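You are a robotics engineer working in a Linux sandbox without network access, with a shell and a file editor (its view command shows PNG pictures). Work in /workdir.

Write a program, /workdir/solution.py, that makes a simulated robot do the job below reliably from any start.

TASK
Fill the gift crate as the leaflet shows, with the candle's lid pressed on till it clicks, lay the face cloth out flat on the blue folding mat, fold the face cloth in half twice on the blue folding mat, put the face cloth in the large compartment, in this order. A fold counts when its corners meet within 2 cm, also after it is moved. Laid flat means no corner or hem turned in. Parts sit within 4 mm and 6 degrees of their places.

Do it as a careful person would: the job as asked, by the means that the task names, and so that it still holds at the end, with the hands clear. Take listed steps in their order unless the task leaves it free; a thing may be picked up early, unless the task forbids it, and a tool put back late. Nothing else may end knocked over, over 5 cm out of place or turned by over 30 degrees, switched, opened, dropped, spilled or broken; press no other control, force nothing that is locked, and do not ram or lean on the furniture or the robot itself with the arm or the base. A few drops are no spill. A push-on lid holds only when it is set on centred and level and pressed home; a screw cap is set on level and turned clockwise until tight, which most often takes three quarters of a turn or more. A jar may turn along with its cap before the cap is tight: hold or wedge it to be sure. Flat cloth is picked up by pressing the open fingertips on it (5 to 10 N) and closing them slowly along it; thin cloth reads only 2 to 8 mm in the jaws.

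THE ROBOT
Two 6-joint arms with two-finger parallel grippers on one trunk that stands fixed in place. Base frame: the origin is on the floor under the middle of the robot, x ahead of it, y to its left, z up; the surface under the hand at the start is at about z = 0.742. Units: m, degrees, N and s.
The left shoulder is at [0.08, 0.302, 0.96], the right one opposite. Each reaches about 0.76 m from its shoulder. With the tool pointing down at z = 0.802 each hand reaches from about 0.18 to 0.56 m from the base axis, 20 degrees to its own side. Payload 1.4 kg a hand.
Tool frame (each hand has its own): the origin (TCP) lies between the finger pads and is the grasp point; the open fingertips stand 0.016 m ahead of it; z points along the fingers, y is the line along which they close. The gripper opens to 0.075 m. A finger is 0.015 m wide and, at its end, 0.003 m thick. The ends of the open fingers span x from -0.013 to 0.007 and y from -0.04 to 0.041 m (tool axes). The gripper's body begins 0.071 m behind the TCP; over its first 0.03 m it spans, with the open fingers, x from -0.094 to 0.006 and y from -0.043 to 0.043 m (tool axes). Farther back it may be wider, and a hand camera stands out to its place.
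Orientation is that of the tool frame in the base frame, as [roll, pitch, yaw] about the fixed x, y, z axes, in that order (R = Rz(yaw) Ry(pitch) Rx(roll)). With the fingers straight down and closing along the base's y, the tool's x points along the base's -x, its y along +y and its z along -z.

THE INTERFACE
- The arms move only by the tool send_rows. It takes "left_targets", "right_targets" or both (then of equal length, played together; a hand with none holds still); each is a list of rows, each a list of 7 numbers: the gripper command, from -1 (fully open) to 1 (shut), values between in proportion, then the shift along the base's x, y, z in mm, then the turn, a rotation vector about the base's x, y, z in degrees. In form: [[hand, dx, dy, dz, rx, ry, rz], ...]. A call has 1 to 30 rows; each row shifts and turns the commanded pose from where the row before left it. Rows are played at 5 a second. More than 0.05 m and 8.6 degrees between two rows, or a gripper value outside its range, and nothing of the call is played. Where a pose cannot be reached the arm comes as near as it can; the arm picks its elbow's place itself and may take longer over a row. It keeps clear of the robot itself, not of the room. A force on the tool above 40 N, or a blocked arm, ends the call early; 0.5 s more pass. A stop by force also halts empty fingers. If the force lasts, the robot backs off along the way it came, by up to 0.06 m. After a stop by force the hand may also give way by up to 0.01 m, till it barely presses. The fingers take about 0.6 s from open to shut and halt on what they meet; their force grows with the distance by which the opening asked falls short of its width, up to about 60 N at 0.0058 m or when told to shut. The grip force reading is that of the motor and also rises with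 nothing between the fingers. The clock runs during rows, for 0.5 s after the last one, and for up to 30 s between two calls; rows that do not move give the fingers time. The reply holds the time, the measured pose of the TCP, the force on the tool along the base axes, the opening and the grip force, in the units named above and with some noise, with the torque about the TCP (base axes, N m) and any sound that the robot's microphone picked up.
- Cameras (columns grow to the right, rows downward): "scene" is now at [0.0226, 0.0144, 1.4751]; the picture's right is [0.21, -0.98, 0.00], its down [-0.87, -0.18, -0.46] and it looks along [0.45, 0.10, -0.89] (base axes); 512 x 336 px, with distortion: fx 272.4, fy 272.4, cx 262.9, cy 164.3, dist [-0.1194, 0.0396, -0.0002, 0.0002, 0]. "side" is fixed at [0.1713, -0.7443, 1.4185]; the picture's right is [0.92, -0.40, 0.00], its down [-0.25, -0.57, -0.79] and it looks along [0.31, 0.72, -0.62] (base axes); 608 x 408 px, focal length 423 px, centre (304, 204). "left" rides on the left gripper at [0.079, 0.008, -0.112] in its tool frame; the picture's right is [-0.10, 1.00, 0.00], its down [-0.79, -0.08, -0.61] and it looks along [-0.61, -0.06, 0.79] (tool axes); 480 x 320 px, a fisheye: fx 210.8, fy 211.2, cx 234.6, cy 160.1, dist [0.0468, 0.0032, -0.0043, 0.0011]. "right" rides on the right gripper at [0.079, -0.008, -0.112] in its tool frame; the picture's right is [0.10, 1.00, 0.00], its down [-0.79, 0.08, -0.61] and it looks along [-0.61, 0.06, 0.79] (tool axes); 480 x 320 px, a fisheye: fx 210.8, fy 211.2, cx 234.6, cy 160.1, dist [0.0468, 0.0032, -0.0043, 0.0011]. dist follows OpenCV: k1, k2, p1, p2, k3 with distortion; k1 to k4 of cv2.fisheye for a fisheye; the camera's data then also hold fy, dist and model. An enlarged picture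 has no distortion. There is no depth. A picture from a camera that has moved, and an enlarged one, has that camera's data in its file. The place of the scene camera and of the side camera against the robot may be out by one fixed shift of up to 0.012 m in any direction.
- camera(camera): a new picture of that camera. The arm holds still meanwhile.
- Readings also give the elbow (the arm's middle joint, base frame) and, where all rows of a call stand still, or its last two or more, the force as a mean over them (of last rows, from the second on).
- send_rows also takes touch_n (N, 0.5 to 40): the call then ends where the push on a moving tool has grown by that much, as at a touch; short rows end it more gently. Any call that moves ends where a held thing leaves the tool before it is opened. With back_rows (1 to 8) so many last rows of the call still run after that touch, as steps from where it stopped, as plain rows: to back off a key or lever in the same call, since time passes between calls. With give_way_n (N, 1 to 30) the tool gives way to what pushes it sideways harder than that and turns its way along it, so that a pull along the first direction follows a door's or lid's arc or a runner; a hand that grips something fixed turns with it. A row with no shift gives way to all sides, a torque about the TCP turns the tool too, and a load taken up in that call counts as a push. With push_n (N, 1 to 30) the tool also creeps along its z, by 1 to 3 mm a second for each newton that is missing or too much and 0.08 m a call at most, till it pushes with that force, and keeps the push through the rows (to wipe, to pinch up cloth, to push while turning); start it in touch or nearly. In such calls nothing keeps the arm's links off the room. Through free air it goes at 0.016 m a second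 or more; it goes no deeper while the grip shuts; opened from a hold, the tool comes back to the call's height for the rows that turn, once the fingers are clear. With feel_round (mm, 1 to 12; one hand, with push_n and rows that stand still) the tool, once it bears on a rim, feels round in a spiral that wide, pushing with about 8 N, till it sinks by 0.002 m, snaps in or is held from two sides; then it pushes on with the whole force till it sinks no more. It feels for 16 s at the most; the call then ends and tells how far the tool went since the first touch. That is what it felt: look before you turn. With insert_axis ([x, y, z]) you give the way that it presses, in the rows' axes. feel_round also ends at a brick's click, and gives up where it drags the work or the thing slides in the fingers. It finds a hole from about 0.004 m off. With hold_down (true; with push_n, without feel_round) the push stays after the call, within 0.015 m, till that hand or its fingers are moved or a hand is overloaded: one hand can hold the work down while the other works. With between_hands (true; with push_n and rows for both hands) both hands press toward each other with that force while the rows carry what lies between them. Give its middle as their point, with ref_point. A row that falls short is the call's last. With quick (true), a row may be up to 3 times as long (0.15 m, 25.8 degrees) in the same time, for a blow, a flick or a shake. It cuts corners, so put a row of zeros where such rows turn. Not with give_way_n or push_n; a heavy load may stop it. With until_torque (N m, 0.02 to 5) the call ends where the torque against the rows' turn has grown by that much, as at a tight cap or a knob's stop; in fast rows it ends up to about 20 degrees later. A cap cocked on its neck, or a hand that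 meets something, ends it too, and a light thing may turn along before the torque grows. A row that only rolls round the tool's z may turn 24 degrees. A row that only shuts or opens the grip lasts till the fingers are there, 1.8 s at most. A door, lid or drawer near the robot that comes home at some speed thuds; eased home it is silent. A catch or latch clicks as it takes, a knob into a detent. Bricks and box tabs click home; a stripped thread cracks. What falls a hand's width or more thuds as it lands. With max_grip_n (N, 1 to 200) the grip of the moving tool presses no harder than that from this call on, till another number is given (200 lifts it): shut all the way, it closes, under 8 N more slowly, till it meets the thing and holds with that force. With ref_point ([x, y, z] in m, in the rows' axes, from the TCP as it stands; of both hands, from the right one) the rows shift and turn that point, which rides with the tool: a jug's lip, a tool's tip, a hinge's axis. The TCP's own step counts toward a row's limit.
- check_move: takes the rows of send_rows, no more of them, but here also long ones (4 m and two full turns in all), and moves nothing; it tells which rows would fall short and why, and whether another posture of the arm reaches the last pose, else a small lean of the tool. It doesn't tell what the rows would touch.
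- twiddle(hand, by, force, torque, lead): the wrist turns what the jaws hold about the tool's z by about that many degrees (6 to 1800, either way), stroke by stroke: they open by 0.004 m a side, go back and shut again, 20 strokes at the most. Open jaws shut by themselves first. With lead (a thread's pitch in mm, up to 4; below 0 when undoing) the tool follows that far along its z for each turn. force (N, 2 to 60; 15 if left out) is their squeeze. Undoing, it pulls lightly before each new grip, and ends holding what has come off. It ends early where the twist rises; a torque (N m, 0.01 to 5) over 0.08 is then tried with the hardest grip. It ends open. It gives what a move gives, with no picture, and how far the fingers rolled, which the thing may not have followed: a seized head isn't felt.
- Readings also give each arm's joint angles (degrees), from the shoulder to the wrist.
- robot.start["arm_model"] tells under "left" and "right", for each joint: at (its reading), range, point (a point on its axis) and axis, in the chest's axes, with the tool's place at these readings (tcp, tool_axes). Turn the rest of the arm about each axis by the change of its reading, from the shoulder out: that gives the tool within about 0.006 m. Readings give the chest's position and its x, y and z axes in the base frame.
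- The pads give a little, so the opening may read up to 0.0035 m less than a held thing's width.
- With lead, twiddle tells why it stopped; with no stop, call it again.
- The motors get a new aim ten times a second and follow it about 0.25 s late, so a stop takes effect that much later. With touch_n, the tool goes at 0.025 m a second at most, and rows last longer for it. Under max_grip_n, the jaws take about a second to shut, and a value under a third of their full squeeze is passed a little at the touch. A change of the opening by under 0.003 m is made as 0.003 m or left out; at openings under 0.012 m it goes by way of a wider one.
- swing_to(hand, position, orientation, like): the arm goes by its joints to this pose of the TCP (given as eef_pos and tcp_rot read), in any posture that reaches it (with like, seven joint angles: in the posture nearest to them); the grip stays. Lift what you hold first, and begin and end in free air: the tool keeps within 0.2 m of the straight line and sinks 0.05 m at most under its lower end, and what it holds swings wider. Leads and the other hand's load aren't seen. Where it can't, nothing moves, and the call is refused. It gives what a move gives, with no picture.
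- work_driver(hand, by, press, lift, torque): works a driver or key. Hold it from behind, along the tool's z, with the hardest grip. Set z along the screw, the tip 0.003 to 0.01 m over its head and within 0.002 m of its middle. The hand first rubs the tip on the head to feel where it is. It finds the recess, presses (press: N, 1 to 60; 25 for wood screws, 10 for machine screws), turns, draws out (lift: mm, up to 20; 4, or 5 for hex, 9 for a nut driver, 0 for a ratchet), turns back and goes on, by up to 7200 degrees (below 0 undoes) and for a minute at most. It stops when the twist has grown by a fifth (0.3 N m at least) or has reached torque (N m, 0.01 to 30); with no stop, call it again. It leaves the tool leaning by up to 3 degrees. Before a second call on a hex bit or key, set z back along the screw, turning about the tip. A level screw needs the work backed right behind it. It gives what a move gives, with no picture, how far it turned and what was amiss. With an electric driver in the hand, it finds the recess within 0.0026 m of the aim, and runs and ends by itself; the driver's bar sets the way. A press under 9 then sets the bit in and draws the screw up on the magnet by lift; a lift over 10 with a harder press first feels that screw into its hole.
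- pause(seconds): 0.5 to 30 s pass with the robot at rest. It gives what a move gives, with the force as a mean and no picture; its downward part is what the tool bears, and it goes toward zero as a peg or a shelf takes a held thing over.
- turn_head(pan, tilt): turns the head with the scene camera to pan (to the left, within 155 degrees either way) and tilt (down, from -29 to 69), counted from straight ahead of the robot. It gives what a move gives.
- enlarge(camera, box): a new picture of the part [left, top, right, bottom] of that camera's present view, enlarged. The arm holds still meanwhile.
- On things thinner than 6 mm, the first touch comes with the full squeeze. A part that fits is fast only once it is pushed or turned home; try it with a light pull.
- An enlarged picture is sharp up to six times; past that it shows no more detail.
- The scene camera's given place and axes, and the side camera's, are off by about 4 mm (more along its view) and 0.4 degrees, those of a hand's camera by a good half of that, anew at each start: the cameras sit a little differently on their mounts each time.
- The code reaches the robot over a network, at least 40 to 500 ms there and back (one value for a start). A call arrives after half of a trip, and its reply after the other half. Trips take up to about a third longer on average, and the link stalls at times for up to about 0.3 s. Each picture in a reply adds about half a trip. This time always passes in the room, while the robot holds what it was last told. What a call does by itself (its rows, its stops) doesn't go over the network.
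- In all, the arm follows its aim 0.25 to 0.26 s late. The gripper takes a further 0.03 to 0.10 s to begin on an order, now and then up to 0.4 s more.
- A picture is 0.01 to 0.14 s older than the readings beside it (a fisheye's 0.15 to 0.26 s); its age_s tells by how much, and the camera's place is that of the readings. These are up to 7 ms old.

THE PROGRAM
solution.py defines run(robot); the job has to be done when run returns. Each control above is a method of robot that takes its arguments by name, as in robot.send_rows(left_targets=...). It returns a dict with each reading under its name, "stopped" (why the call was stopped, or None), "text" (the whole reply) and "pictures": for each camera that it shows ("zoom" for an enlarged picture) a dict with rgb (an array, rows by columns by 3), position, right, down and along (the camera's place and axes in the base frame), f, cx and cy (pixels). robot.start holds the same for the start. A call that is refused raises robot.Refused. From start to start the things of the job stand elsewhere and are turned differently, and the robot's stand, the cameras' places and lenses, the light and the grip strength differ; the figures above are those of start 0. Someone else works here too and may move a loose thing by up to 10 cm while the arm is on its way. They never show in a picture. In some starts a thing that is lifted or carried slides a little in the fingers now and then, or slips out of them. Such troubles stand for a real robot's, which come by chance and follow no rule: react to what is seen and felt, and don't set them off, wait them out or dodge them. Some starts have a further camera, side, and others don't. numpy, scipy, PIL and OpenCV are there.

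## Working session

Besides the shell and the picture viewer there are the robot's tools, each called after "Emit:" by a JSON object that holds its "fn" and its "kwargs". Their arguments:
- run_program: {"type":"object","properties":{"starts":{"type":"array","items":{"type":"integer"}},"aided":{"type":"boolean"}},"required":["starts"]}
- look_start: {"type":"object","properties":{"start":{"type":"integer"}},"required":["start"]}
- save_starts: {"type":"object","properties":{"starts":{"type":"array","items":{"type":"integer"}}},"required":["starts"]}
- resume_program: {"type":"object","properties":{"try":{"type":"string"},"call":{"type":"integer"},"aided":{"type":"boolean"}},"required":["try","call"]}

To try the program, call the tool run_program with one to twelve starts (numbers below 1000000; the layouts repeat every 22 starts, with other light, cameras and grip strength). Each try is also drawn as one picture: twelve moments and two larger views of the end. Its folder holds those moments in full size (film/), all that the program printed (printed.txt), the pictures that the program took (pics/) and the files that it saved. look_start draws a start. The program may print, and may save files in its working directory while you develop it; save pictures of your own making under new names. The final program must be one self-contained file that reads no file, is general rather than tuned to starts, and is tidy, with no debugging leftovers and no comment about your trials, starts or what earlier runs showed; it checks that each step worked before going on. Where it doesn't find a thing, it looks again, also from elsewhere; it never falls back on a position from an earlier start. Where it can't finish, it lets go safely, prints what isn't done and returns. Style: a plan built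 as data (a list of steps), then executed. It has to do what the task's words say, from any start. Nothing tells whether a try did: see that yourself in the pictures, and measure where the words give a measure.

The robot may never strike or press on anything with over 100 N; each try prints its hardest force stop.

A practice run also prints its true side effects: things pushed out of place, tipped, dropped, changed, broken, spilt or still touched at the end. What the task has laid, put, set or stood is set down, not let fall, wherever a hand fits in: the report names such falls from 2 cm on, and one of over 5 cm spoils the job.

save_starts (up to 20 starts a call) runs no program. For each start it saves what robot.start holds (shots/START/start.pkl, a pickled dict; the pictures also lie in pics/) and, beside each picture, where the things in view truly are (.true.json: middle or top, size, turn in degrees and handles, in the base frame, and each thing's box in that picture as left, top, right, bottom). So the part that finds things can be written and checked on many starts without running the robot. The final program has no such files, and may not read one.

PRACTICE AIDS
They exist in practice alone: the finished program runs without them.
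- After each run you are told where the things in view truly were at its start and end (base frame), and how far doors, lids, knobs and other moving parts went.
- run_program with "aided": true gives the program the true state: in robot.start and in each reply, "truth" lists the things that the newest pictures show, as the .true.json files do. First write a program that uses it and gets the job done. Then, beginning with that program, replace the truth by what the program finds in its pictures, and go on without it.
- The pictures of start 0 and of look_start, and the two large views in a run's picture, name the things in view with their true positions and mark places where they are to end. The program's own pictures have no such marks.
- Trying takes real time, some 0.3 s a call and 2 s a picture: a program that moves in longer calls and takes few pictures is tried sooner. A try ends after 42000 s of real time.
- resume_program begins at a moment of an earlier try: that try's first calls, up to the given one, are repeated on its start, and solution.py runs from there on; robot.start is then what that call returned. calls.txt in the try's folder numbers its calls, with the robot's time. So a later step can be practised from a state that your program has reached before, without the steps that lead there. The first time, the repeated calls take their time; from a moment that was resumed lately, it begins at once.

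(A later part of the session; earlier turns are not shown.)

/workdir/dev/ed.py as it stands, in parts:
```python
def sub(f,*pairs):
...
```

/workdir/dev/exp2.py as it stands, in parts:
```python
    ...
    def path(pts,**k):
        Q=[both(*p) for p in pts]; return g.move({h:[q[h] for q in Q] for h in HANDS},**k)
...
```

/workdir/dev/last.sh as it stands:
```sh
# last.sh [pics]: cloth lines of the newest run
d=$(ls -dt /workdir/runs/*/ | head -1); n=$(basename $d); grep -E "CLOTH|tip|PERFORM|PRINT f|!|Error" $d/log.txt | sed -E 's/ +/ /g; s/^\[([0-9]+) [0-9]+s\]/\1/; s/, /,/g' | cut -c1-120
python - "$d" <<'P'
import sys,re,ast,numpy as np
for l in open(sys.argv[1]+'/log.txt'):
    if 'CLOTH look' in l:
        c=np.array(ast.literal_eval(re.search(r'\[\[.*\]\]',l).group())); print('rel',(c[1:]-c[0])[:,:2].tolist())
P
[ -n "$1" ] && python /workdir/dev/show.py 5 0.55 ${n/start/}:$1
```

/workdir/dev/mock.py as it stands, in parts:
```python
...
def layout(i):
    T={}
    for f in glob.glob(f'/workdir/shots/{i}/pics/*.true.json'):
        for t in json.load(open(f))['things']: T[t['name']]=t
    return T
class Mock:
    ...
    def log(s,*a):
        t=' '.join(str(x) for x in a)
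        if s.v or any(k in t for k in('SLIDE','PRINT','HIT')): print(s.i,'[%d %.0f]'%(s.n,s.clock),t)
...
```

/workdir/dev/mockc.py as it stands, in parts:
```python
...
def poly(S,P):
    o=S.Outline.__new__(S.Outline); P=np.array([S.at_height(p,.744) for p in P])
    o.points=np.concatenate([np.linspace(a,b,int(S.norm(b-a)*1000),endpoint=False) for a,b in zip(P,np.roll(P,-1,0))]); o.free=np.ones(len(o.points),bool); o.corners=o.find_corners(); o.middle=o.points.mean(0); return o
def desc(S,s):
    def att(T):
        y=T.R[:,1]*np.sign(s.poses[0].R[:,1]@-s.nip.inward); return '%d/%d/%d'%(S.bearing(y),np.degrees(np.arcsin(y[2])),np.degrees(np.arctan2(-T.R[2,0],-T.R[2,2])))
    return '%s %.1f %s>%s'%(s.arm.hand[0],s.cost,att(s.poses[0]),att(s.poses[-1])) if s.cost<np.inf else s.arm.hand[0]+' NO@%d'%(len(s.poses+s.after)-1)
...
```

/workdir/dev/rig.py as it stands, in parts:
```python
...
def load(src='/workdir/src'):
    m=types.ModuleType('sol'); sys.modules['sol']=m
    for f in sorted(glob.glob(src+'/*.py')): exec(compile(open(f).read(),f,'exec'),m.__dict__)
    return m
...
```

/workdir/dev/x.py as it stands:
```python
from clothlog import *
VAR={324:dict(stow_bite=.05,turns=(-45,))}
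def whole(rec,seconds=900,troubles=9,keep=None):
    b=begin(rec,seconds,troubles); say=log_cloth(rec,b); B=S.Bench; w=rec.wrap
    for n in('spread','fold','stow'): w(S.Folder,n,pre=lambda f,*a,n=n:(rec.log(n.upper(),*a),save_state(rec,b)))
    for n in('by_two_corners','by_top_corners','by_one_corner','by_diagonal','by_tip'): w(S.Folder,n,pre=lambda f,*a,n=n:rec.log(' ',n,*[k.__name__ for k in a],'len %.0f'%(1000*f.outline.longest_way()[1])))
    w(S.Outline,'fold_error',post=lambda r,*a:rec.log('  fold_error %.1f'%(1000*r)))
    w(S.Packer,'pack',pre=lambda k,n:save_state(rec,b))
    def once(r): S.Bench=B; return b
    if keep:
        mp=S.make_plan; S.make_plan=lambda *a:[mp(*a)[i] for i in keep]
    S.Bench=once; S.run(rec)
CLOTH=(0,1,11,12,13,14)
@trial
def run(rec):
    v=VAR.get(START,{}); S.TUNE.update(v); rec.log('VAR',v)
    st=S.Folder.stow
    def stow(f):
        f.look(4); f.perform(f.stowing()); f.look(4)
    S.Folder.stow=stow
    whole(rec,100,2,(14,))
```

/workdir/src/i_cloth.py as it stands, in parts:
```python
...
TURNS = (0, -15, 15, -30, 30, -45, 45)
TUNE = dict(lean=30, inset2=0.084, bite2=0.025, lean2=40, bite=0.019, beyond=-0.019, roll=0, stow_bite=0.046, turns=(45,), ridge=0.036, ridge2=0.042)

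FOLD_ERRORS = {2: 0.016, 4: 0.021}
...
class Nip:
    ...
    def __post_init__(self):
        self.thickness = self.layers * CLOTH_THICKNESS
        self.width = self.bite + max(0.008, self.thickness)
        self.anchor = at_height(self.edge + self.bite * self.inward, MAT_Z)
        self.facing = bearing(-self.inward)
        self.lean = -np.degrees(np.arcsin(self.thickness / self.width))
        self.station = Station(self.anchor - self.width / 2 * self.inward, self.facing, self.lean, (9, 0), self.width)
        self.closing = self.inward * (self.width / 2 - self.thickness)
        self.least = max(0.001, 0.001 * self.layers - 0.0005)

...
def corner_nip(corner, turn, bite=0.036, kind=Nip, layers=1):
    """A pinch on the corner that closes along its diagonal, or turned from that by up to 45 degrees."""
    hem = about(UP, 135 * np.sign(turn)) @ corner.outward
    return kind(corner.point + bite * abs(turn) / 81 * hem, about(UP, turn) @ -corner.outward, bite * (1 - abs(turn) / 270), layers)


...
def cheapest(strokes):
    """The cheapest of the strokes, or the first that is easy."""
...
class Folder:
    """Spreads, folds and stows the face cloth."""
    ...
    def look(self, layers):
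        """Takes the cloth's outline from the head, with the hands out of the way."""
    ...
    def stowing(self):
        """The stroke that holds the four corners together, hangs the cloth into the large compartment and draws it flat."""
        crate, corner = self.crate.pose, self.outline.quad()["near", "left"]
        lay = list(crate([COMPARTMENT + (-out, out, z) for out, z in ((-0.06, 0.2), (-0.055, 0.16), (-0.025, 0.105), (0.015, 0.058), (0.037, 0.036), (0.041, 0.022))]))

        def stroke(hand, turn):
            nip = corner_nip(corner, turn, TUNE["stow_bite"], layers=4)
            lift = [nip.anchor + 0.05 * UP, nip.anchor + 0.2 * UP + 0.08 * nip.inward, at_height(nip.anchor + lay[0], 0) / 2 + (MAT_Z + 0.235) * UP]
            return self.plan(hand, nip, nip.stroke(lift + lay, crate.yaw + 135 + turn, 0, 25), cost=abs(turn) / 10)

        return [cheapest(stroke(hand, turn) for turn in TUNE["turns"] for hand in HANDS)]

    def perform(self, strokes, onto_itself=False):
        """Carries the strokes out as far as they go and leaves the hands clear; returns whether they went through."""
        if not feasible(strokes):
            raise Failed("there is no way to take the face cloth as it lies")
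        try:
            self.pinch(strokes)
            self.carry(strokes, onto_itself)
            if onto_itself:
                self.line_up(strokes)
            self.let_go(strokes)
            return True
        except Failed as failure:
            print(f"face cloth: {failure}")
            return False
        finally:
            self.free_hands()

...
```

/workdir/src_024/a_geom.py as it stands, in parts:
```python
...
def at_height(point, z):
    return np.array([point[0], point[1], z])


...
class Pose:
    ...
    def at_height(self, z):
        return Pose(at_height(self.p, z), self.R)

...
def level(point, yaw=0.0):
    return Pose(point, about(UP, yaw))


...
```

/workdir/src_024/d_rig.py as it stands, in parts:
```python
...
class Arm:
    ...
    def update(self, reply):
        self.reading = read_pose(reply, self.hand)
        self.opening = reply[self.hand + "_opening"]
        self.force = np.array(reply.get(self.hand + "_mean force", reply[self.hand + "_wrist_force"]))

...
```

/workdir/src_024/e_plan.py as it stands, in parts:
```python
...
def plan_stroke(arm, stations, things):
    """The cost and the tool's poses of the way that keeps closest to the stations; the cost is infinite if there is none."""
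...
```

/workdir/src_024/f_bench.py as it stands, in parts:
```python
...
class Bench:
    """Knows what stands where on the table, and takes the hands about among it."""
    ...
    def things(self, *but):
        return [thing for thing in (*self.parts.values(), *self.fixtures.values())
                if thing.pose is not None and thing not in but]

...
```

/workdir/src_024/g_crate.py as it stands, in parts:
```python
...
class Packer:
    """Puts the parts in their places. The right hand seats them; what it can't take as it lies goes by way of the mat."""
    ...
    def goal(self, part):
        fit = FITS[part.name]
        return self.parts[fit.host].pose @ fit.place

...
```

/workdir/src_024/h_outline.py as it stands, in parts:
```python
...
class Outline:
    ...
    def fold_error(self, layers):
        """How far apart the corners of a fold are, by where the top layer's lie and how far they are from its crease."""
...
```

Emit:
{"fn": "resume_program", "kwargs": {"try": "024_start324", "call": 96, "aided": true}}

```text
start 324: the program ran to its end; ended at 200 s after 19 calls; force stops 0; side effects: none; picture: runs/028_start324/film.png
truly, at the start (base frame, m): crate divider middle [0.441, -0.536, 0.771], turned 16.0 degrees; cork insert middle [0.72, -0.48, 0.753], turned 91.0 degrees; shower gel bottle middle [0.628, 0.219, 0.781], turned 54.0 degrees; lotion bottle middle [0.685, 0.044, 0.781], turned 51.0 degrees; lip balm stick middle [0.568, 0.139, 0.774], turned 83.0 degrees; bath salts jar middle [0.55, 0.219, 0.771], turned 166.0 degrees; travel candle middle [0.668, 0.104, 0.762], turned -144.0 degrees; candle lid middle [0.722, 0.223, 0.746], turned 1.0 degrees; face cloth middle [0.352, 0.164, 0.761], its own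 corners [[0.389, 0.231, 0.747], [0.3, 0.182, 0.743], [0.311, 0.024, 0.744], [0.451, 0.208, 0.744]], 33% lying open; blue folding mat top [0.48, -0.085, 0.742], turned -90.0 degrees; large compartment top [0.445, -0.38, 0.745], turned -90.0 degrees; gift crate middle [0.48, -0.38, 0.763], turned -90.0 degrees
truly, at the end (base frame, m): crate divider middle [0.441, -0.536, 0.771], turned 16.0 degrees; cork insert middle [0.72, -0.48, 0.753], turned 91.0 degrees; shower gel bottle middle [0.628, 0.219, 0.781], turned 54.0 degrees; lotion bottle middle [0.685, 0.044, 0.781], turned 51.0 degrees; lip balm stick middle [0.568, 0.139, 0.774], turned 83.0 degrees; bath salts jar middle [0.55, 0.219, 0.771], turned 166.0 degrees; travel candle middle [0.668, 0.104, 0.762], turned -144.0 degrees; candle lid middle [0.722, 0.223, 0.746], turned 1.0 degrees; face cloth middle [0.441, -0.374, 0.759], its own corners [[0.371, -0.328, 0.749], [0.363, -0.321, 0.768], [0.369, -0.313, 0.757], [0.375, -0.32, 0.749]], 27% lying open; blue folding mat top [0.48, -0.085, 0.742], turned -90.0 degrees; large compartment top [0.445, -0.38, 0.745], turned -90.0 degrees; divider holder middle [0.441, -0.536, 0.748], turned 16.0 degrees; gift crate middle [0.48, -0.38, 0.763], turned -90.0 degrees; yellow ribbon spool middle [0.386, 0.845, 0.77], turned -90.0 degrees; purple ribbon spool middle [0.438, 0.845, 0.77], turned -90.0 degrees
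```

```bash
cd /workdir/dev; bash last.sh; python show.py 6 0.5 027_324:102-130 028_324:102-130
```

```text
99 CLOTH look [[-141,143,3],[-139,151,21],[-145,156,14],[-137,145,8]] top 32 open 0.27
99 PERFORM r 4.9 [-113,116] 100/-16/25 > [-74,-254,19] 89/0/25
103 pinched r o 8.1 F [-3. -2. 4.] tip [-110,134,14]
104 CLOTH pinched [[-125,136,12],[-132,139,52],[-135,137,20],[-126,132,12]] top 52 open 0.24
106 carried r o 7.7 F [-2. -1. 2.] tip [-76,-257,22]
107 CLOTH carried [[-90,-251,26],[-96,-257,66],[-99,-250,37],[-92,-254,25]] top 66 open 0.23
109 released r o 45.8 F [ 0. -0. -2.] tip [-73,-253,73]
110 CLOTH released [[-109,-243,7],[-117,-236,26],[-111,-228,15],[-105,-235,7]] top 36 open 0.27
115 CLOTH look [[-109,-243,7],[-117,-236,26],[-111,-228,15],[-105,-235,7]] top 36 open 0.27
rel [[2, 8], [-4, 13], [4, 2]]
rel [[-8, 7], [-2, 15], [4, 8]]
12
```

View /workdir/view/a.png

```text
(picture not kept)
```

```bash
cd /workdir/dev
cat > /tmp/q.py <<'E'
import sys; sys.path.insert(0,'/workdir/dev')
from mockc import *
import mockc
def test(i,shift):
    S=load(); T=layout(i); m=Mock(S,i,0); b=S.Bench(m)
    for a in b.arms.values(): a.errors[9]=shift/1000; a.errors[3]=np.radians(shift/4.4)
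    b.mat=mat=S.level(T['blue folding mat']['top']); b.parts['crate'].pose=S.level(mat([-.04*(i==13),-.295,-.002]))
    k=S.Packer(b)
    for n in('divider','insert','lip balm','lotion','shower gel','candle','bath salts','lid'): b.parts[n].pose=k.goal(b.parts[n])
    f=S.Folder(b); r=lambda x0,x1,y0,y1:poly(S,mat([(x0,y0,0),(x1,y0,0),(x1,y1,0),(x0,y1,0)]))
    f.outline=r(-.140,-.001,0,.139); pl=f.plan
    def plan(hand,nip,st,*a,**k):
        s=pl(hand,nip,st,*a,**k); print(i,shift,'%d'%nip.facing,desc(S,s),[round(float(S.plan_stroke(b.arms[hand],[x],b.things())[0]),1) for x in st]); return s
    f.plan=plan; S.TUNE['turns']=(0,-22,-45,20); f.stowing()
for i in(0,11,5): test(i,float(sys.argv[1]))
E
python /tmp/q.py 20 > /tmp/a.txt & python /tmp/q.py -20 | grep " r "; wait; cat /tmp/a.txt
```

```text
0 -20.0 135 r NO@0 [inf, 1.7, 0.5, 0.3, 0.5, 0.4, 0.3, 0.3, 0.3, 0.3]
0 -20.0 113 r NO@0 [inf, 3.8, 0.8, 0.5, 0.3, 0.2, 0.1, 0.2, 0.2, 0.3]
0 -20.0 90 r NO@0 [inf, 3.3, 1.4, 0.8, 0.2, 0.2, 0.1, 0.2, 0.3, 0.4]
0 -20.0 155 r 3.4 164/-15/9>152/0/17 [9.5, 0.5, 0.6, 0.4, 0.7, 0.6, 0.5, 0.4, 0.4, 0.4]
11 -20.0 135 r NO@0 [inf, 2.2, 0.8, 0.3, 0.4, 0.3, 0.2, 0.2, 0.2, 0.2]
11 -20.0 113 r NO@0 [inf, inf, 1.1, 0.5, 0.2, 0.2, 0.1, 0.1, 0.2, 0.2]
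11 -20.0 90 r NO@0 [inf, 4.6, 1.7, 1.0, 0.3, 0.2, 0.2, 0.2, 0.3, 0.4]
11 -20.0 155 r NO@0 [inf, 0.7, 0.9, 0.4, 0.6, 0.5, 0.4, 0.3, 0.3, 0.3]
5 -20.0 135 r 1.4 144/-14/-12>132/0/17 [8.5, 0.8, 0.3, 0.4, 0.8, 0.7, 0.6, 0.5, 0.5, 0.6]
5 -20.0 113 r 3.5 104/-15/-5>113/0/10 [8.2, 1.5, 0.5, 0.3, 0.5, 0.4, 0.3, 0.3, 0.4, 0.4]
5 -20.0 90 r 5.3 81/-17/-5>90/0/10 [2.7, 1.7, 0.9, 0.5, 0.3, 0.2, 0.2, 0.2, 0.3, 0.4]
5 -20.0 155 r 3.1 164/-15/-12>150/0/10 [3.6, 0.2, 0.3, 0.6, 1.2, 1.1, 0.9, 0.7, 0.7, 0.8]
0 20.0 135 l NO@0 [inf, 1.5, 0.8, 1.1, inf, 5.3, 2.4, 1.5, 1.2, 1.2]
0 20.0 135 r NO@0 [inf, 3.1, 0.5, 0.2, 0.4, 0.3, 0.3, 0.3, 0.4, 0.5]
0 20.0 113 l NO@4 [2.3, 1.3, 0.5, 0.9, inf, inf, 2.8, 2.0, 1.6, 1.7]
0 20.0 113 r NO@0 [inf, 3.6, 0.7, 0.4, 0.2, 0.2, 0.2, 0.3, 0.6, 0.6]
0 20.0 90 l 6.9 81/-17/-12>82/-16/2 [1.6, 1.1, 0.3, 0.6, 3.6, 3.1, 2.1, 1.9, 2.0, 2.1]
0 20.0 90 r NO@0 [inf, 2.8, 1.3, 0.7, 0.2, 0.1, 0.2, 0.4, 0.7, 0.7]
0 20.0 155 l NO@0 [inf, 1.3, 0.9, 0.7, 3.3, 2.8, 1.8, 1.1, 0.8, 0.9]
0 20.0 155 r NO@0 [inf, 1.0, 0.5, 0.3, 0.6, 0.6, 0.5, 0.5, 0.5, 0.5]
11 20.0 135 l NO@0 [inf, 1.4, 0.7, 1.1, 3.4, 2.7, 1.8, 1.2, 0.9, 1.0]
11 20.0 135 r NO@0 [inf, 9.9, 0.7, 0.3, 0.3, 0.3, 0.2, 0.3, 0.4, 0.4]
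11 20.0 113 l 4.3 104/-15/-20>115/0/2 [2.2, 1.2, 0.5, 0.8, 4.2, 2.9, 2.0, 1.5, 1.3, 1.4]
11 20.0 113 r NO@0 [inf, inf, 1.0, 0.5, 0.2, 0.1, 0.1, 0.3, 0.5, 0.6]
11 20.0 90 l 6.3 81/-17/-12>82/-16/2 [1.6, 1.1, 0.3, 0.5, 2.4, 2.0, 1.4, 1.2, 1.5, 1.6]
11 20.0 90 r NO@0 [inf, 7.5, 1.5, 0.8, 0.2, 0.2, 0.2, 0.4, 0.7, 0.7]
11 20.0 155 l NO@0 [inf, 1.4, 0.9, 0.7, 2.4, 2.0, 1.3, 0.8, 0.7, 0.6]
11 20.0 155 r NO@0 [inf, 1.3, 0.7, 0.2, 0.5, 0.5, 0.4, 0.4, 0.3, 0.4]
5 20.0 135 l NO@0 [11.3, 1.4, 0.9, 2.0, inf, inf, inf, inf, 5.5, 10.9]
5 20.0 135 r NO@0 [inf, 1.3, 0.2, 0.3, 0.7, 0.6, 0.5, 0.6, 0.7, 0.8]
5 20.0 113 l NO@4 [2.5, 1.4, 0.8, 2.1, inf, inf, inf, inf, inf, inf]
5 20.0 113 r 3.4 104/-15/-20>115/8/2 [4.9, 1.4, 0.4, 0.2, 0.4, 0.4, 0.3, 0.5, 0.7, 0.8]
5 20.0 90 l NO@4 [1.6, 1.2, 0.5, 1.6, inf, inf, inf, inf, inf, inf]
5 20.0 90 r 5.4 81/-17/-12>90/0/-5 [2.3, 1.5, 0.8, 0.4, 0.2, 0.2, 0.2, 0.4, 0.7, 0.7]
5 20.0 155 l NO@0 [inf, 0.7, 0.6, 1.4, inf, inf, inf, 3.5, 3.6, 8.7]
5 20.0 155 r NO@0 [inf, 0.7, 0.2, 0.5, 1.0, 1.0, 0.9, 0.8, 0.9, 0.9]
```

```bash
cd /workdir/dev; python - <<'E'
from ed import sub
sub('src/i_cloth.py','stow_bite=0.046, turns=(45,),','stow_bite=0.05, turn=-20, drop=0.022,',
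'self.least = max(0.001, 0.001 * self.layers - 0.0005)','self.least = {1: 0.001, 2: 0.0032, 4: 0.0069}[self.layers]',
('        lay = list(crate([COMPARTMENT','    def perform('),'''        slope = ((-0.05, 0.2), (-0.05, 0.16), (-0.025, 0.105), (0.012, 0.058), (0.034, 0.04), (0.038, TUNE["drop"]))
        lay = list(crate([COMPARTMENT + (-out, out, z) for out, z in slope]))

        def stroke(hand, turn):
            nip = corner_nip(corner, turn, TUNE["stow_bite"], layers=4)
            lift = [nip.anchor + 0.05 * UP, nip.anchor + 0.2 * UP + 0.08 * nip.inward, at_height((nip.anchor + lay[0]) / 2, MAT_Z + 0.235)]
            return self.plan(hand, nip, nip.stroke(lift + lay, crate.yaw + 135 + turn, 0, 25), cost=abs(turn - TUNE["turn"]) / 15)

        return [cheapest(stroke(hand, turn) for turn in (TUNE["turn"], 0, -22, -45) for hand in HANDS[::-1])]

''')
sub('dev/x.py',('VAR=','def whole'),'''VAR={330+i:dict(turn=t,drop=d) for i,t,d in((0,-22,.022),(5,-22,.032),(1,0,.022),(7,0,.032),(8,0,.032),(10,0,.022),(12,-22,.022),(13,-22,.032),(15,-45,.022),(16,-45,.032),(17,-45,.032),(21,-22,.032))}
''',('@trial',None),'''@trial
def run(rec):
    v=VAR.get(START,{}); S.TUNE.update(v); rec.log('VAR',v); S.FOLD_ERRORS[4]=.05
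    def stow(f):
        for _ in range(3):
            ok=f.perform(f.stowing()); f.look(4); f.outline.fold_error(4)
            if ok: break
    S.Folder.stow=stow
    whole(rec,290,3,CLOTH)
''')
E
ST=1 python mockc.py 0 0 5 8; cp -r ../src ../src_029
```

```text
0 [0.38  0.065] l 1.4 -81/-14/9>-100/39/10 | l 3.7 87/-16/-12>85/-16/9 10s
5 [ 0.38  -0.085] r 3.5 -90/-14/2>-105/19/10 | r 1.0 106/-14/-12>115/0/10 10s
8 [0.43  0.065] l 0.6 -99/-14/17>-95/39/17 | r 2.0 144/-14/25>132/0/17 10s
```

Emit:
{"fn": "run_program", "kwargs": {"starts": [330,331,335,337,338,340,342,343,345,346,347,351], "aided": true}}

```text
start 330: the program ran to its end; ended at 237 s after 160 calls; force stops 0; side effects: none; picture: runs/029_start330/film.png
truly, at the start (base frame, m): crate divider middle [0.47, -0.42, 0.771], turned -6.0 degrees; cork insert middle [0.565, -0.241, 0.753], turned -93.0 degrees; shower gel bottle middle [0.505, 0.464, 0.781], turned 76.0 degrees; lotion bottle middle [0.594, 0.139, 0.781], turned 96.0 degrees; lip balm stick middle [0.532, 0.416, 0.774], turned -127.0 degrees; bath salts jar middle [0.447, 0.369, 0.771], turned -123.0 degrees; travel candle middle [0.525, 0.34, 0.762], turned -117.0 degrees; candle lid middle [0.573, 0.076, 0.746], turned -23.0 degrees; face cloth middle [0.268, 0.43, 0.761], its own corners [[0.309, 0.496, 0.746], [0.219, 0.451, 0.743], [0.213, 0.299, 0.743], [0.375, 0.462, 0.745]], 34% lying open; blue folding mat top [0.38, 0.065, 0.742], turned -90.0 degrees; large compartment top [0.345, -0.23, 0.745], turned -90.0 degrees; gift crate middle [0.38, -0.23, 0.763], turned -90.0 degrees; divider holder middle [0.47, -0.42, 0.748], turned -6.0 degrees
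truly, at the end (base frame, m): crate divider middle [0.47, -0.42, 0.771], turned -6.0 degrees; cork insert middle [0.565, -0.241, 0.753], turned -93.0 degrees; shower gel bottle middle [0.505, 0.464, 0.781], turned 76.0 degrees; lotion bottle middle [0.594, 0.139, 0.781], turned 96.0 degrees; lip balm stick middle [0.532, 0.416, 0.774], turned -127.0 degrees; bath salts jar middle [0.447, 0.369, 0.771], turned -123.0 degrees; travel candle middle [0.525, 0.34, 0.762], turned -117.0 degrees; candle lid middle [0.573, 0.076, 0.746], turned -23.0 degrees; face cloth middle [0.362, -0.207, 0.759], its own corners [[0.286, -0.206, 0.749], [0.263, -0.191, 0.762], [0.267, -0.189, 0.754], [0.271, -0.186, 0.749]], 26% lying open; blue folding mat top [0.38, 0.065, 0.742], turned -90.0 degrees; large compartment top [0.345, -0.23, 0.745], turned -90.0 degrees; divider holder middle [0.47, -0.42, 0.748], turned -6.0 degrees; gift crate middle [0.38, -0.23, 0.763], turned -90.0 degrees

start 331: the program ran to its end; ended at 211 s after 110 calls; force stops 0; side effects: none; picture: runs/029_start331/film.png
truly, at the start (base frame, m): crate divider middle [0.518, -0.563, 0.771], turned -19.0 degrees; cork insert middle [0.735, -0.475, 0.753], turned -21.0 degrees; shower gel bottle middle [0.674, 0.194, 0.781], turned 164.0 degrees; lotion bottle middle [0.609, 0.199, 0.781], turned 159.0 degrees; lip balm stick middle [0.59, 0.278, 0.774], turned 96.0 degrees; bath salts jar middle [0.764, 0.165, 0.771], turned 20.0 degrees; travel candle middle [0.686, -0.052, 0.762], turned -70.0 degrees; candle lid middle [0.553, 0.367, 0.746], turned -74.0 degrees; face cloth middle [0.386, 0.28, 0.762], its own corners [[0.428, 0.344, 0.748], [0.336, 0.302, 0.743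], [0.338, 0.146, 0.743], [0.487, 0.314, 0.745]], 33% lying open; blue folding mat top [0.48, -0.085, 0.742], turned -90.0 degrees; large compartment top [0.445, -0.38, 0.745], turned -90.0 degrees; gift crate middle [0.48, -0.38, 0.763], turned -90.0 degrees
truly, at the end (base frame, m): crate divider middle [0.518, -0.563, 0.771], turned -19.0 degrees; cork insert middle [0.735, -0.475, 0.753], turned -21.0 degrees; shower gel bottle middle [0.674, 0.194, 0.781], turned 164.0 degrees; lotion bottle middle [0.609, 0.199, 0.781], turned 159.0 degrees; lip balm stick middle [0.59, 0.278, 0.774], turned 96.0 degrees; bath salts jar middle [0.764, 0.165, 0.771], turned 20.0 degrees; travel candle middle [0.686, -0.052, 0.762], turned -70.0 degrees; candle lid middle [0.553, 0.367, 0.746], turned -74.0 degrees; face cloth middle [0.436, -0.386, 0.758], its own corners [[0.372, -0.324, 0.749], [0.374, -0.322, 0.765], [0.383, -0.308, 0.758], [0.382, -0.316, 0.754]], 26% lying open; blue folding mat top [0.48, -0.085, 0.742], turned -90.0 degrees; large compartment top [0.445, -0.38, 0.745], turned -90.0 degrees; gift crate middle [0.48, -0.38, 0.763], turned -90.0 degrees; divider holder middle [0.518, -0.563, 0.748], turned -19.0 degrees

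start 335: the program ran to its end; ended at 226 s after 166 calls; force stops 0; side effects: none; picture: runs/029_start335/film.png
truly, at the start (base frame, m): crate divider middle [0.431, -0.557, 0.771], turned 18.0 degrees; cork insert middle [0.651, -0.485, 0.753], turned 31.0 degrees; shower gel bottle middle [0.52, 0.181, 0.781], turned -59.0 degrees; lotion bottle middle [0.526, 0.246, 0.781], turned 22.0 degrees; lip balm stick middle [0.532, 0.124, 0.774], turned 76.0 degrees; bath salts jar middle [0.586, 0.14, 0.771], turned -144.0 degrees; travel candle middle [0.46, 0.131, 0.762], turned -120.0 degrees; candle lid middle [0.451, 0.233, 0.746], turned -2.0 degrees; face cloth middle [0.263, 0.195, 0.761], its own corners [[0.291, 0.268, 0.747], [0.21, 0.211, 0.743], [0.222, 0.062, 0.745], [0.36, 0.241, 0.745]], 33% lying open; blue folding mat top [0.38, -0.085, 0.742], turned -90.0 degrees; large compartment top [0.345, -0.38, 0.745], turned -90.0 degrees; gift crate middle [0.38, -0.38, 0.763], turned -90.0 degrees; leaflet middle [0.732, -0.106, 0.873], turned -89.0 degrees; divider holder middle [0.431, -0.557, 0.748], turned 18.0 degrees
truly, at the end (base frame, m): crate divider middle [0.431, -0.557, 0.771], turned 18.0 degrees; cork insert middle [0.651, -0.485, 0.753], turned 31.0 degrees; shower gel bottle middle [0.52, 0.181, 0.781], turned -59.0 degrees; lotion bottle middle [0.526, 0.246, 0.781], turned 22.0 degrees; lip balm stick middle [0.532, 0.124, 0.774], turned 76.0 degrees; bath salts jar middle [0.586, 0.14, 0.771], turned -144.0 degrees; travel candle middle [0.405, 0.18, 0.762], turned -117.0 degrees; candle lid middle [0.451, 0.233, 0.746], turned -2.0 degrees; face cloth middle [0.351, -0.351, 0.762], its own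 corners [[0.273, -0.308, 0.749], [0.268, -0.321, 0.768], [0.269, -0.31, 0.76], [0.274, -0.302, 0.753]], 25% lying open; blue folding mat top [0.38, -0.085, 0.742], turned -90.0 degrees; large compartment top [0.345, -0.38, 0.745], turned -90.0 degrees; gift crate middle [0.38, -0.38, 0.763], turned -90.0 degrees; divider holder middle [0.431, -0.557, 0.748], turned 18.0 degrees; purple ribbon spool middle [0.338, 0.845, 0.77], turned -90.0 degrees; spool holder middle [0.39, 0.845, 0.747], turned 0.0 degrees

start 337: the program ran to its end; ended at 167 s after 114 calls; force stops 0; side effects: none; picture: runs/029_start337/film.png
truly, at the start (base frame, m): crate divider middle [0.467, -0.516, 0.771], turned 16.0 degrees; cork insert middle [0.721, -0.439, 0.753], turned -53.0 degrees; shower gel bottle middle [0.657, 0.296, 0.781], turned 41.0 degrees; lotion bottle middle [0.585, 0.409, 0.781], turned 53.0 degrees; lip balm stick middle [0.567, 0.256, 0.774], turned -76.0 degrees; bath salts jar middle [0.603, 0.209, 0.771], turned 86.0 degrees; travel candle middle [0.696, 0.026, 0.762], turned -3.0 degrees; candle lid middle [0.526, 0.198, 0.746], turned 0.0 degrees; face cloth middle [0.367, 0.273, 0.762], its own corners [[0.399, 0.346, 0.743], [0.318, 0.29, 0.743], [0.327, 0.138, 0.743], [0.47, 0.311, 0.744]], 33% lying open; blue folding mat top [0.48, -0.035, 0.742], turned -90.0 degrees; large compartment top [0.445, -0.33, 0.745], turned -90.0 degrees; gift crate middle [0.48, -0.33, 0.763], turned -90.0 degrees; divider holder middle [0.467, -0.516, 0.748], turned 16.0 degrees
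truly, at the end (base frame, m): crate divider middle [0.467, -0.516, 0.771], turned 16.0 degrees; cork insert middle [0.721, -0.439, 0.753], turned -53.0 degrees; shower gel bottle middle [0.657, 0.296, 0.781], turned 41.0 degrees; lotion bottle middle [0.585, 0.409, 0.781], turned 53.0 degrees; lip balm stick middle [0.567, 0.256, 0.774], turned -76.0 degrees; bath salts jar middle [0.603, 0.209, 0.771], turned 86.0 degrees; travel candle middle [0.696, 0.026, 0.762], turned -3.0 degrees; candle lid middle [0.526, 0.198, 0.746], turned 0.0 degrees; face cloth middle [0.436, -0.331, 0.758], its own corners [[0.377, -0.265, 0.749], [0.379, -0.261, 0.769], [0.382, -0.256, 0.758], [0.385, -0.257, 0.752]], 26% lying open; blue folding mat top [0.48, -0.035, 0.742], turned -90.0 degrees; large compartment top [0.445, -0.33, 0.745], turned -90.0 degrees; divider holder middle [0.467, -0.516, 0.748], turned 16.0 degrees; gift crate middle [0.48, -0.33, 0.763], turned -90.0 degrees

start 338: the program ran to its end; ended at 153 s after 112 calls; force stops 0; side effects: none; picture: runs/029_start338/film.png
truly, at the start (base frame, m): crate divider middle [0.357, -0.397, 0.771], turned -17.0 degrees; cork insert middle [0.623, -0.045, 0.754], turned -89.0 degrees; shower gel bottle middle [0.52, 0.392, 0.781], turned -69.0 degrees; lotion bottle middle [0.432, 0.498, 0.781], turned -128.0 degrees; lip balm stick middle [0.631, 0.284, 0.774], turned -153.0 degrees; bath salts jar middle [0.499, 0.302, 0.771], turned 121.0 degrees; travel candle middle [0.334, 0.51, 0.762], turned 164.0 degrees; candle lid middle [0.569, 0.304, 0.746], turned -107.0 degrees; face cloth middle [0.335, 0.345, 0.761], its own corners [[0.353, 0.419, 0.745], [0.28, 0.351, 0.743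], [0.327, 0.204, 0.745], [0.426, 0.41, 0.744]], 34% lying open; blue folding mat top [0.43, 0.065, 0.742], turned -90.0 degrees; large compartment top [0.395, -0.23, 0.745], turned -90.0 degrees; gift crate middle [0.43, -0.23, 0.763], turned -90.0 degrees; divider holder middle [0.357, -0.397, 0.748], turned -17.0 degrees
truly, at the end (base frame, m): crate divider middle [0.357, -0.397, 0.771], turned -17.0 degrees; cork insert middle [0.623, -0.045, 0.754], turned -89.0 degrees; shower gel bottle middle [0.52, 0.392, 0.781], turned -69.0 degrees; lotion bottle middle [0.432, 0.498, 0.781], turned -128.0 degrees; lip balm stick middle [0.631, 0.284, 0.774], turned -153.0 degrees; bath salts jar middle [0.499, 0.302, 0.771], turned 121.0 degrees; travel candle middle [0.334, 0.51, 0.762], turned 164.0 degrees; candle lid middle [0.569, 0.304, 0.746], turned -107.0 degrees; face cloth middle [0.387, -0.237, 0.758], its own corners [[0.332, -0.163, 0.749], [0.338, -0.167, 0.77], [0.342, -0.158, 0.764], [0.334, -0.157, 0.756]], 27% lying open; blue folding mat top [0.43, 0.065, 0.742], turned -90.0 degrees; large compartment top [0.395, -0.23, 0.745], turned -90.0 degrees; divider holder middle [0.357, -0.397, 0.748], turned -17.0 degrees; gift crate middle [0.43, -0.23, 0.763], turned -90.0 degrees

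start 340: the program ran to its end; ended at 166 s after 111 calls; force stops 0; side effects: none; picture: runs/029_start340/film.png
truly, at the start (base frame, m): crate divider middle [0.47, -0.513, 0.771], turned -11.0 degrees; cork insert middle [0.757, -0.342, 0.753], turned -124.0 degrees; shower gel bottle middle [0.688, 0.084, 0.781], turned -81.0 degrees; lotion bottle middle [0.603, 0.291, 0.781], turned 101.0 degrees; lip balm stick middle [0.694, -0.013, 0.774], turned 128.0 degrees; bath salts jar middle [0.577, 0.389, 0.771], turned 108.0 degrees; travel candle middle [0.544, 0.177, 0.762], turned -53.0 degrees; candle lid middle [0.662, 0.281, 0.746], turned 7.0 degrees; face cloth middle [0.364, 0.276, 0.763], its own corners [[0.399, 0.346, 0.743], [0.321, 0.289, 0.743], [0.329, 0.142, 0.743], [0.469, 0.309, 0.745]], 32% lying open; blue folding mat top [0.48, -0.035, 0.742], turned -90.0 degrees; large compartment top [0.445, -0.33, 0.745], turned -90.0 degrees; gift crate middle [0.48, -0.33, 0.763], turned -90.0 degrees
truly, at the end (base frame, m): crate divider middle [0.47, -0.513, 0.771], turned -11.0 degrees; cork insert middle [0.757, -0.342, 0.753], turned -124.0 degrees; shower gel bottle middle [0.688, 0.084, 0.781], turned -81.0 degrees; lotion bottle middle [0.603, 0.291, 0.781], turned 101.0 degrees; lip balm stick middle [0.694, -0.013, 0.774], turned 128.0 degrees; bath salts jar middle [0.577, 0.389, 0.771], turned 108.0 degrees; travel candle middle [0.544, 0.177, 0.762], turned -53.0 degrees; candle lid middle [0.662, 0.281, 0.746], turned 7.0 degrees; face cloth middle [0.445, -0.345, 0.759], its own corners [[0.388, -0.286, 0.749], [0.383, -0.273, 0.761], [0.393, -0.269, 0.757], [0.393, -0.282, 0.756]], 27% lying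 open; blue folding mat top [0.48, -0.035, 0.742], turned -90.0 degrees; large compartment top [0.445, -0.33, 0.745], turned -90.0 degrees; divider holder middle [0.47, -0.513, 0.748], turned -11.0 degrees; gift crate middle [0.48, -0.33, 0.763], turned -90.0 degrees

start 342: the program ran to its end; ended at 154 s after 109 calls; force stops 0; side effects: none; picture: runs/029_start342/film.png
truly, at the start (base frame, m): crate divider middle [0.447, -0.521, 0.771], turned -8.0 degrees; cork insert middle [0.686, -0.339, 0.753], turned 105.0 degrees; shower gel bottle middle [0.441, 0.378, 0.781], turned -121.0 degrees; lotion bottle middle [0.64, 0.155, 0.781], turned -164.0 degrees; lip balm stick middle [0.505, 0.224, 0.774], turned 20.0 degrees; bath salts jar middle [0.554, 0.254, 0.771], turned -170.0 degrees; travel candle middle [0.624, 0.378, 0.762], turned -57.0 degrees; candle lid middle [0.585, 0.179, 0.746], turned -90.0 degrees; face cloth middle [0.379, 0.256, 0.761], its own corners [[0.405, 0.329, 0.745], [0.327, 0.268, 0.743], [0.358, 0.115, 0.745], [0.478, 0.307, 0.745]], 33% lying open; blue folding mat top [0.43, -0.035, 0.742], turned -90.0 degrees; large compartment top [0.395, -0.33, 0.745], turned -90.0 degrees; gift crate middle [0.43, -0.33, 0.763], turned -90.0 degrees
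truly, at the end (base frame, m): crate divider middle [0.447, -0.521, 0.771], turned -8.0 degrees; cork insert middle [0.686, -0.339, 0.753], turned 105.0 degrees; shower gel bottle middle [0.441, 0.378, 0.781], turned -121.0 degrees; lotion bottle middle [0.64, 0.155, 0.781], turned -164.0 degrees; lip balm stick middle [0.505, 0.224, 0.774], turned 20.0 degrees; bath salts jar middle [0.554, 0.254, 0.771], turned -170.0 degrees; travel candle middle [0.624, 0.378, 0.762], turned -57.0 degrees; candle lid middle [0.585, 0.179, 0.746], turned -90.0 degrees; face cloth middle [0.399, -0.327, 0.758], its own corners [[0.326, -0.287, 0.749], [0.319, -0.284, 0.769], [0.318, -0.277, 0.755], [0.325, -0.284, 0.754]], 27% lying open; blue folding mat top [0.43, -0.035, 0.742], turned -90.0 degrees; large compartment top [0.395, -0.33, 0.745], turned -90.0 degrees; divider holder middle [0.447, -0.521, 0.748], turned -8.0 degrees; gift crate middle [0.43, -0.33, 0.763], turned -90.0 degrees; yellow ribbon spool middle [0.336, 0.895, 0.77], turned -90.0 degrees

start 343: the program ran to its end; ended at 295 s after 161 calls; force stops 0; side effects: face cloth is still touched; picture: runs/029_start343/film.png
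truly, at the start (base frame, m): crate divider middle [0.524, -0.565, 0.771], turned -5.0 degrees; cork insert middle [0.786, -0.465, 0.753], turned -167.0 degrees; shower gel bottle middle [0.522, 0.387, 0.781], turned -131.0 degrees; lotion bottle middle [0.713, 0.278, 0.781], turned 52.0 degrees; lip balm stick middle [0.703, 0.21, 0.774], turned 68.0 degrees; bath salts jar middle [0.656, 0.131, 0.771], turned -142.0 degrees; travel candle middle [0.592, 0.277, 0.762], turned -68.0 degrees; candle lid middle [0.719, -0.077, 0.746], turned -7.0 degrees; face cloth middle [0.48, 0.156, 0.761], its own corners [[0.507, 0.229, 0.747], [0.427, 0.169, 0.743], [0.452, 0.016, 0.745], [0.577, 0.206, 0.747]], 34% lying open; blue folding mat top [0.53, -0.085, 0.742], turned -90.0 degrees; large compartment top [0.495, -0.38, 0.745], turned -90.0 degrees; gift crate middle [0.53, -0.38, 0.763], turned -90.0 degrees
truly, at the end (base frame, m): crate divider middle [0.524, -0.565, 0.771], turned -5.0 degrees; cork insert middle [0.786, -0.465, 0.753], turned -167.0 degrees; shower gel bottle middle [0.522, 0.387, 0.781], turned -131.0 degrees; lotion bottle middle [0.713, 0.278, 0.781], turned 52.0 degrees; lip balm stick middle [0.703, 0.21, 0.774], turned 68.0 degrees; bath salts jar middle [0.613, 0.176, 0.771], turned -141.0 degrees; travel candle middle [0.592, 0.277, 0.762], turned -68.0 degrees; candle lid middle [0.719, -0.077, 0.746], turned -7.0 degrees; face cloth middle [0.569, -0.09, 0.75], its own corners [[0.61, 0.033, 0.765], [0.611, -0.209, 0.761], [0.612, -0.212, 0.768], [0.603, 0.04, 0.758]], 48% lying open; blue folding mat top [0.53, -0.085, 0.742], turned -90.0 degrees; large compartment top [0.495, -0.38, 0.745], turned -90.0 degrees; gift crate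 middle [0.53, -0.38, 0.763], turned -90.0 degrees; leaflet middle [0.862, -0.043, 0.873], turned -87.0 degrees; divider holder middle [0.524, -0.565, 0.748], turned -5.0 degrees

start 345: the program ran to its end; ended at 203 s after 113 calls; force stops 0; side effects: none; picture: runs/029_start345/film.png
truly, at the start (base frame, m): crate divider middle [0.37, -0.395, 0.771], turned 25.0 degrees; cork insert middle [0.616, -0.265, 0.753], turned -85.0 degrees; shower gel bottle middle [0.654, 0.181, 0.781], turned 132.0 degrees; lotion bottle middle [0.712, 0.244, 0.781], turned 22.0 degrees; lip balm stick middle [0.694, 0.373, 0.774], turned -142.0 degrees; bath salts jar middle [0.471, 0.449, 0.771], turned -6.0 degrees; travel candle middle [0.496, 0.292, 0.762], turned 90.0 degrees; candle lid middle [0.591, 0.34, 0.746], turned -40.0 degrees; face cloth middle [0.313, 0.328, 0.762], its own corners [[0.33, 0.402, 0.743], [0.26, 0.329, 0.743], [0.316, 0.188, 0.745], [0.394, 0.396, 0.746]], 33% lying open; blue folding mat top [0.43, 0.065, 0.742], turned -90.0 degrees; large compartment top [0.395, -0.23, 0.745], turned -90.0 degrees; gift crate middle [0.43, -0.23, 0.763], turned -90.0 degrees; divider holder middle [0.37, -0.395, 0.748], turned 25.0 degrees
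truly, at the end (base frame, m): crate divider middle [0.37, -0.395, 0.771], turned 25.0 degrees; cork insert middle [0.616, -0.265, 0.753], turned -85.0 degrees; shower gel bottle middle [0.654, 0.181, 0.781], turned 132.0 degrees; lotion bottle middle [0.712, 0.244, 0.781], turned 22.0 degrees; lip balm stick middle [0.694, 0.373, 0.774], turned -142.0 degrees; bath salts jar middle [0.471, 0.449, 0.771], turned -6.0 degrees; travel candle middle [0.496, 0.292, 0.762], turned 90.0 degrees; candle lid middle [0.591, 0.34, 0.746], turned -40.0 degrees; face cloth middle [0.388, -0.234, 0.758], its own corners [[0.344, -0.157, 0.749], [0.345, -0.16, 0.77], [0.349, -0.151, 0.76], [0.349, -0.151, 0.752]], 26% lying open; blue folding mat top [0.43, 0.065, 0.742], turned -90.0 degrees; large compartment top [0.395, -0.23, 0.745], turned -90.0 degrees; divider holder middle [0.37, -0.395, 0.748], turned 25.0 degrees; gift crate middle [0.43, -0.23, 0.763], turned -90.0 degrees

start 346: the program ran to its end; ended at 186 s after 129 calls; force stops 0; side effects: none; picture: runs/029_start346/film.png
truly, at the start (base frame, m): crate divider middle [0.441, -0.536, 0.771], turned 16.0 degrees; cork insert middle [0.72, -0.48, 0.753], turned 91.0 degrees; shower gel bottle middle [0.628, 0.219, 0.781], turned 54.0 degrees; lotion bottle middle [0.685, 0.044, 0.781], turned 51.0 degrees; lip balm stick middle [0.568, 0.139, 0.774], turned 83.0 degrees; bath salts jar middle [0.55, 0.219, 0.771], turned 166.0 degrees; travel candle middle [0.668, 0.104, 0.762], turned -144.0 degrees; candle lid middle [0.722, 0.223, 0.746], turned 1.0 degrees; face cloth middle [0.352, 0.164, 0.761], its own corners [[0.389, 0.231, 0.747], [0.3, 0.182, 0.743], [0.311,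 0.024, 0.744], [0.451, 0.208, 0.744]], 33% lying open; blue folding mat top [0.48, -0.085, 0.742], turned -90.0 degrees; large compartment top [0.445, -0.38, 0.745], turned -90.0 degrees; gift crate middle [0.48, -0.38, 0.763], turned -90.0 degrees
truly, at the end (base frame, m): crate divider middle [0.441, -0.536, 0.771], turned 16.0 degrees; cork insert middle [0.72, -0.48, 0.753], turned 91.0 degrees; shower gel bottle middle [0.628, 0.219, 0.781], turned 54.0 degrees; lotion bottle middle [0.685, 0.044, 0.781], turned 51.0 degrees; lip balm stick middle [0.568, 0.139, 0.774], turned 83.0 degrees; bath salts jar middle [0.55, 0.219, 0.771], turned 166.0 degrees; travel candle middle [0.668, 0.104, 0.762], turned -144.0 degrees; candle lid middle [0.722, 0.223, 0.746], turned 1.0 degrees; face cloth middle [0.443, -0.368, 0.759], its own corners [[0.382, -0.296, 0.749], [0.381, -0.315, 0.769], [0.378, -0.307, 0.764], [0.381, -0.289, 0.752]], 27% lying open; blue folding mat top [0.48, -0.085, 0.742], turned -90.0 degrees; large compartment top [0.445, -0.38, 0.745], turned -90.0 degrees; divider holder middle [0.441, -0.536, 0.748], turned 16.0 degrees; gift crate middle [0.48, -0.38, 0.763], turned -90.0 degrees

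start 347: the program ran to its end; ended at 291 s after 184 calls; force stops 0; side effects: face cloth is still touched; picture: runs/029_start347/film.png
truly, at the start (base frame, m): crate divider middle [0.352, -0.366, 0.771], turned -34.0 degrees; cork insert middle [0.623, -0.171, 0.753], turned -92.0 degrees; shower gel bottle middle [0.673, 0.47, 0.781], turned 6.0 degrees; lotion bottle middle [0.625, 0.446, 0.781], turned 174.0 degrees; lip balm stick middle [0.634, 0.047, 0.774], turned -66.0 degrees; bath salts jar middle [0.495, 0.51, 0.771], turned -9.0 degrees; travel candle middle [0.492, 0.364, 0.762], turned -140.0 degrees; candle lid middle [0.612, 0.351, 0.746], turned 76.0 degrees; face cloth middle [0.325, 0.433, 0.762], its own corners [[0.366, 0.499, 0.748], [0.275, 0.455, 0.743], [0.275, 0.3, 0.743], [0.417, 0.466, 0.746]], 33% lying open; blue folding mat top [0.43, 0.115, 0.742], turned -90.0 degrees; large compartment top [0.395, -0.18, 0.745], turned -90.0 degrees; divider holder middle [0.352, -0.366, 0.748], turned -34.0 degrees; gift crate middle [0.43, -0.18, 0.763], turned -90.0 degrees
truly, at the end (base frame, m): crate divider middle [0.352, -0.366, 0.771], turned -34.0 degrees; cork insert middle [0.623, -0.171, 0.753], turned -92.0 degrees; shower gel bottle middle [0.673, 0.47, 0.781], turned 6.0 degrees; lotion bottle middle [0.625, 0.446, 0.781], turned 174.0 degrees; lip balm stick middle [0.634, 0.047, 0.774], turned -66.0 degrees; bath salts jar middle [0.495, 0.51, 0.771], turned -9.0 degrees; travel candle middle [0.492, 0.364, 0.762], turned -140.0 degrees; candle lid middle [0.612, 0.351, 0.746], turned 76.0 degrees; face cloth middle [0.346, 0.182, 0.754], its own corners [[0.281, 0.249, 0.751], [0.289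, 0.25, 0.756], [0.291, 0.239, 0.769], [0.28, 0.247, 0.745]], 25% lying open; blue folding mat top [0.43, 0.115, 0.742], turned -90.0 degrees; large compartment top [0.395, -0.18, 0.745], turned -90.0 degrees; divider holder middle [0.352, -0.366, 0.748], turned -34.0 degrees; gift crate middle [0.43, -0.18, 0.763], turned -90.0 degrees

start 351: the program ran to its end; ended at 190 s after 112 calls; force stops 0; side effects: none; picture: runs/029_start351/film.png
truly, at the start (base frame, m): crate divider middle [0.474, -0.491, 0.771], turned -22.0 degrees; cork insert middle [0.755, -0.397, 0.753], turned -78.0 degrees; shower gel bottle middle [0.549, 0.341, 0.781], turned 152.0 degrees; lotion bottle middle [0.511, 0.183, 0.781], turned 102.0 degrees; lip balm stick middle [0.535, 0.277, 0.774], turned 120.0 degrees; bath salts jar middle [0.662, -0.02, 0.772], turned 156.0 degrees; travel candle middle [0.612, 0.417, 0.762], turned -137.0 degrees; candle lid middle [0.625, 0.207, 0.746], turned -61.0 degrees; face cloth middle [0.368, 0.223, 0.762], its own corners [[0.378, 0.301, 0.748], [0.313, 0.224, 0.743], [0.368, 0.081, 0.745], [0.445, 0.296, 0.744]], 33% lying open; blue folding mat top [0.48, -0.035, 0.742], turned -90.0 degrees; large compartment top [0.445, -0.33, 0.745], turned -90.0 degrees; gift crate middle [0.48, -0.33, 0.763], turned -90.0 degrees
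truly, at the end (base frame, m): crate divider middle [0.474, -0.491, 0.771], turned -22.0 degrees; cork insert middle [0.755, -0.397, 0.753], turned -78.0 degrees; shower gel bottle middle [0.549, 0.341, 0.781], turned 152.0 degrees; lotion bottle middle [0.511, 0.183, 0.781], turned 102.0 degrees; lip balm stick middle [0.535, 0.277, 0.774], turned 120.0 degrees; bath salts jar middle [0.662, -0.02, 0.772], turned 156.0 degrees; travel candle middle [0.612, 0.417, 0.762], turned -137.0 degrees; candle lid middle [0.625, 0.207, 0.746], turned -61.0 degrees; face cloth middle [0.438, -0.336, 0.758], its own corners [[0.368, -0.293, 0.749], [0.374, -0.271, 0.762], [0.382, -0.257, 0.754], [0.386, -0.257, 0.749]], 27% lying open; blue folding mat top [0.48, -0.035, 0.742], turned -90.0 degrees; large compartment top [0.445, -0.33, 0.745], turned -90.0 degrees; divider holder middle [0.474, -0.491, 0.748], turned -22.0 degrees; gift crate middle [0.48, -0.33, 0.763], turned -90.0 degrees
```

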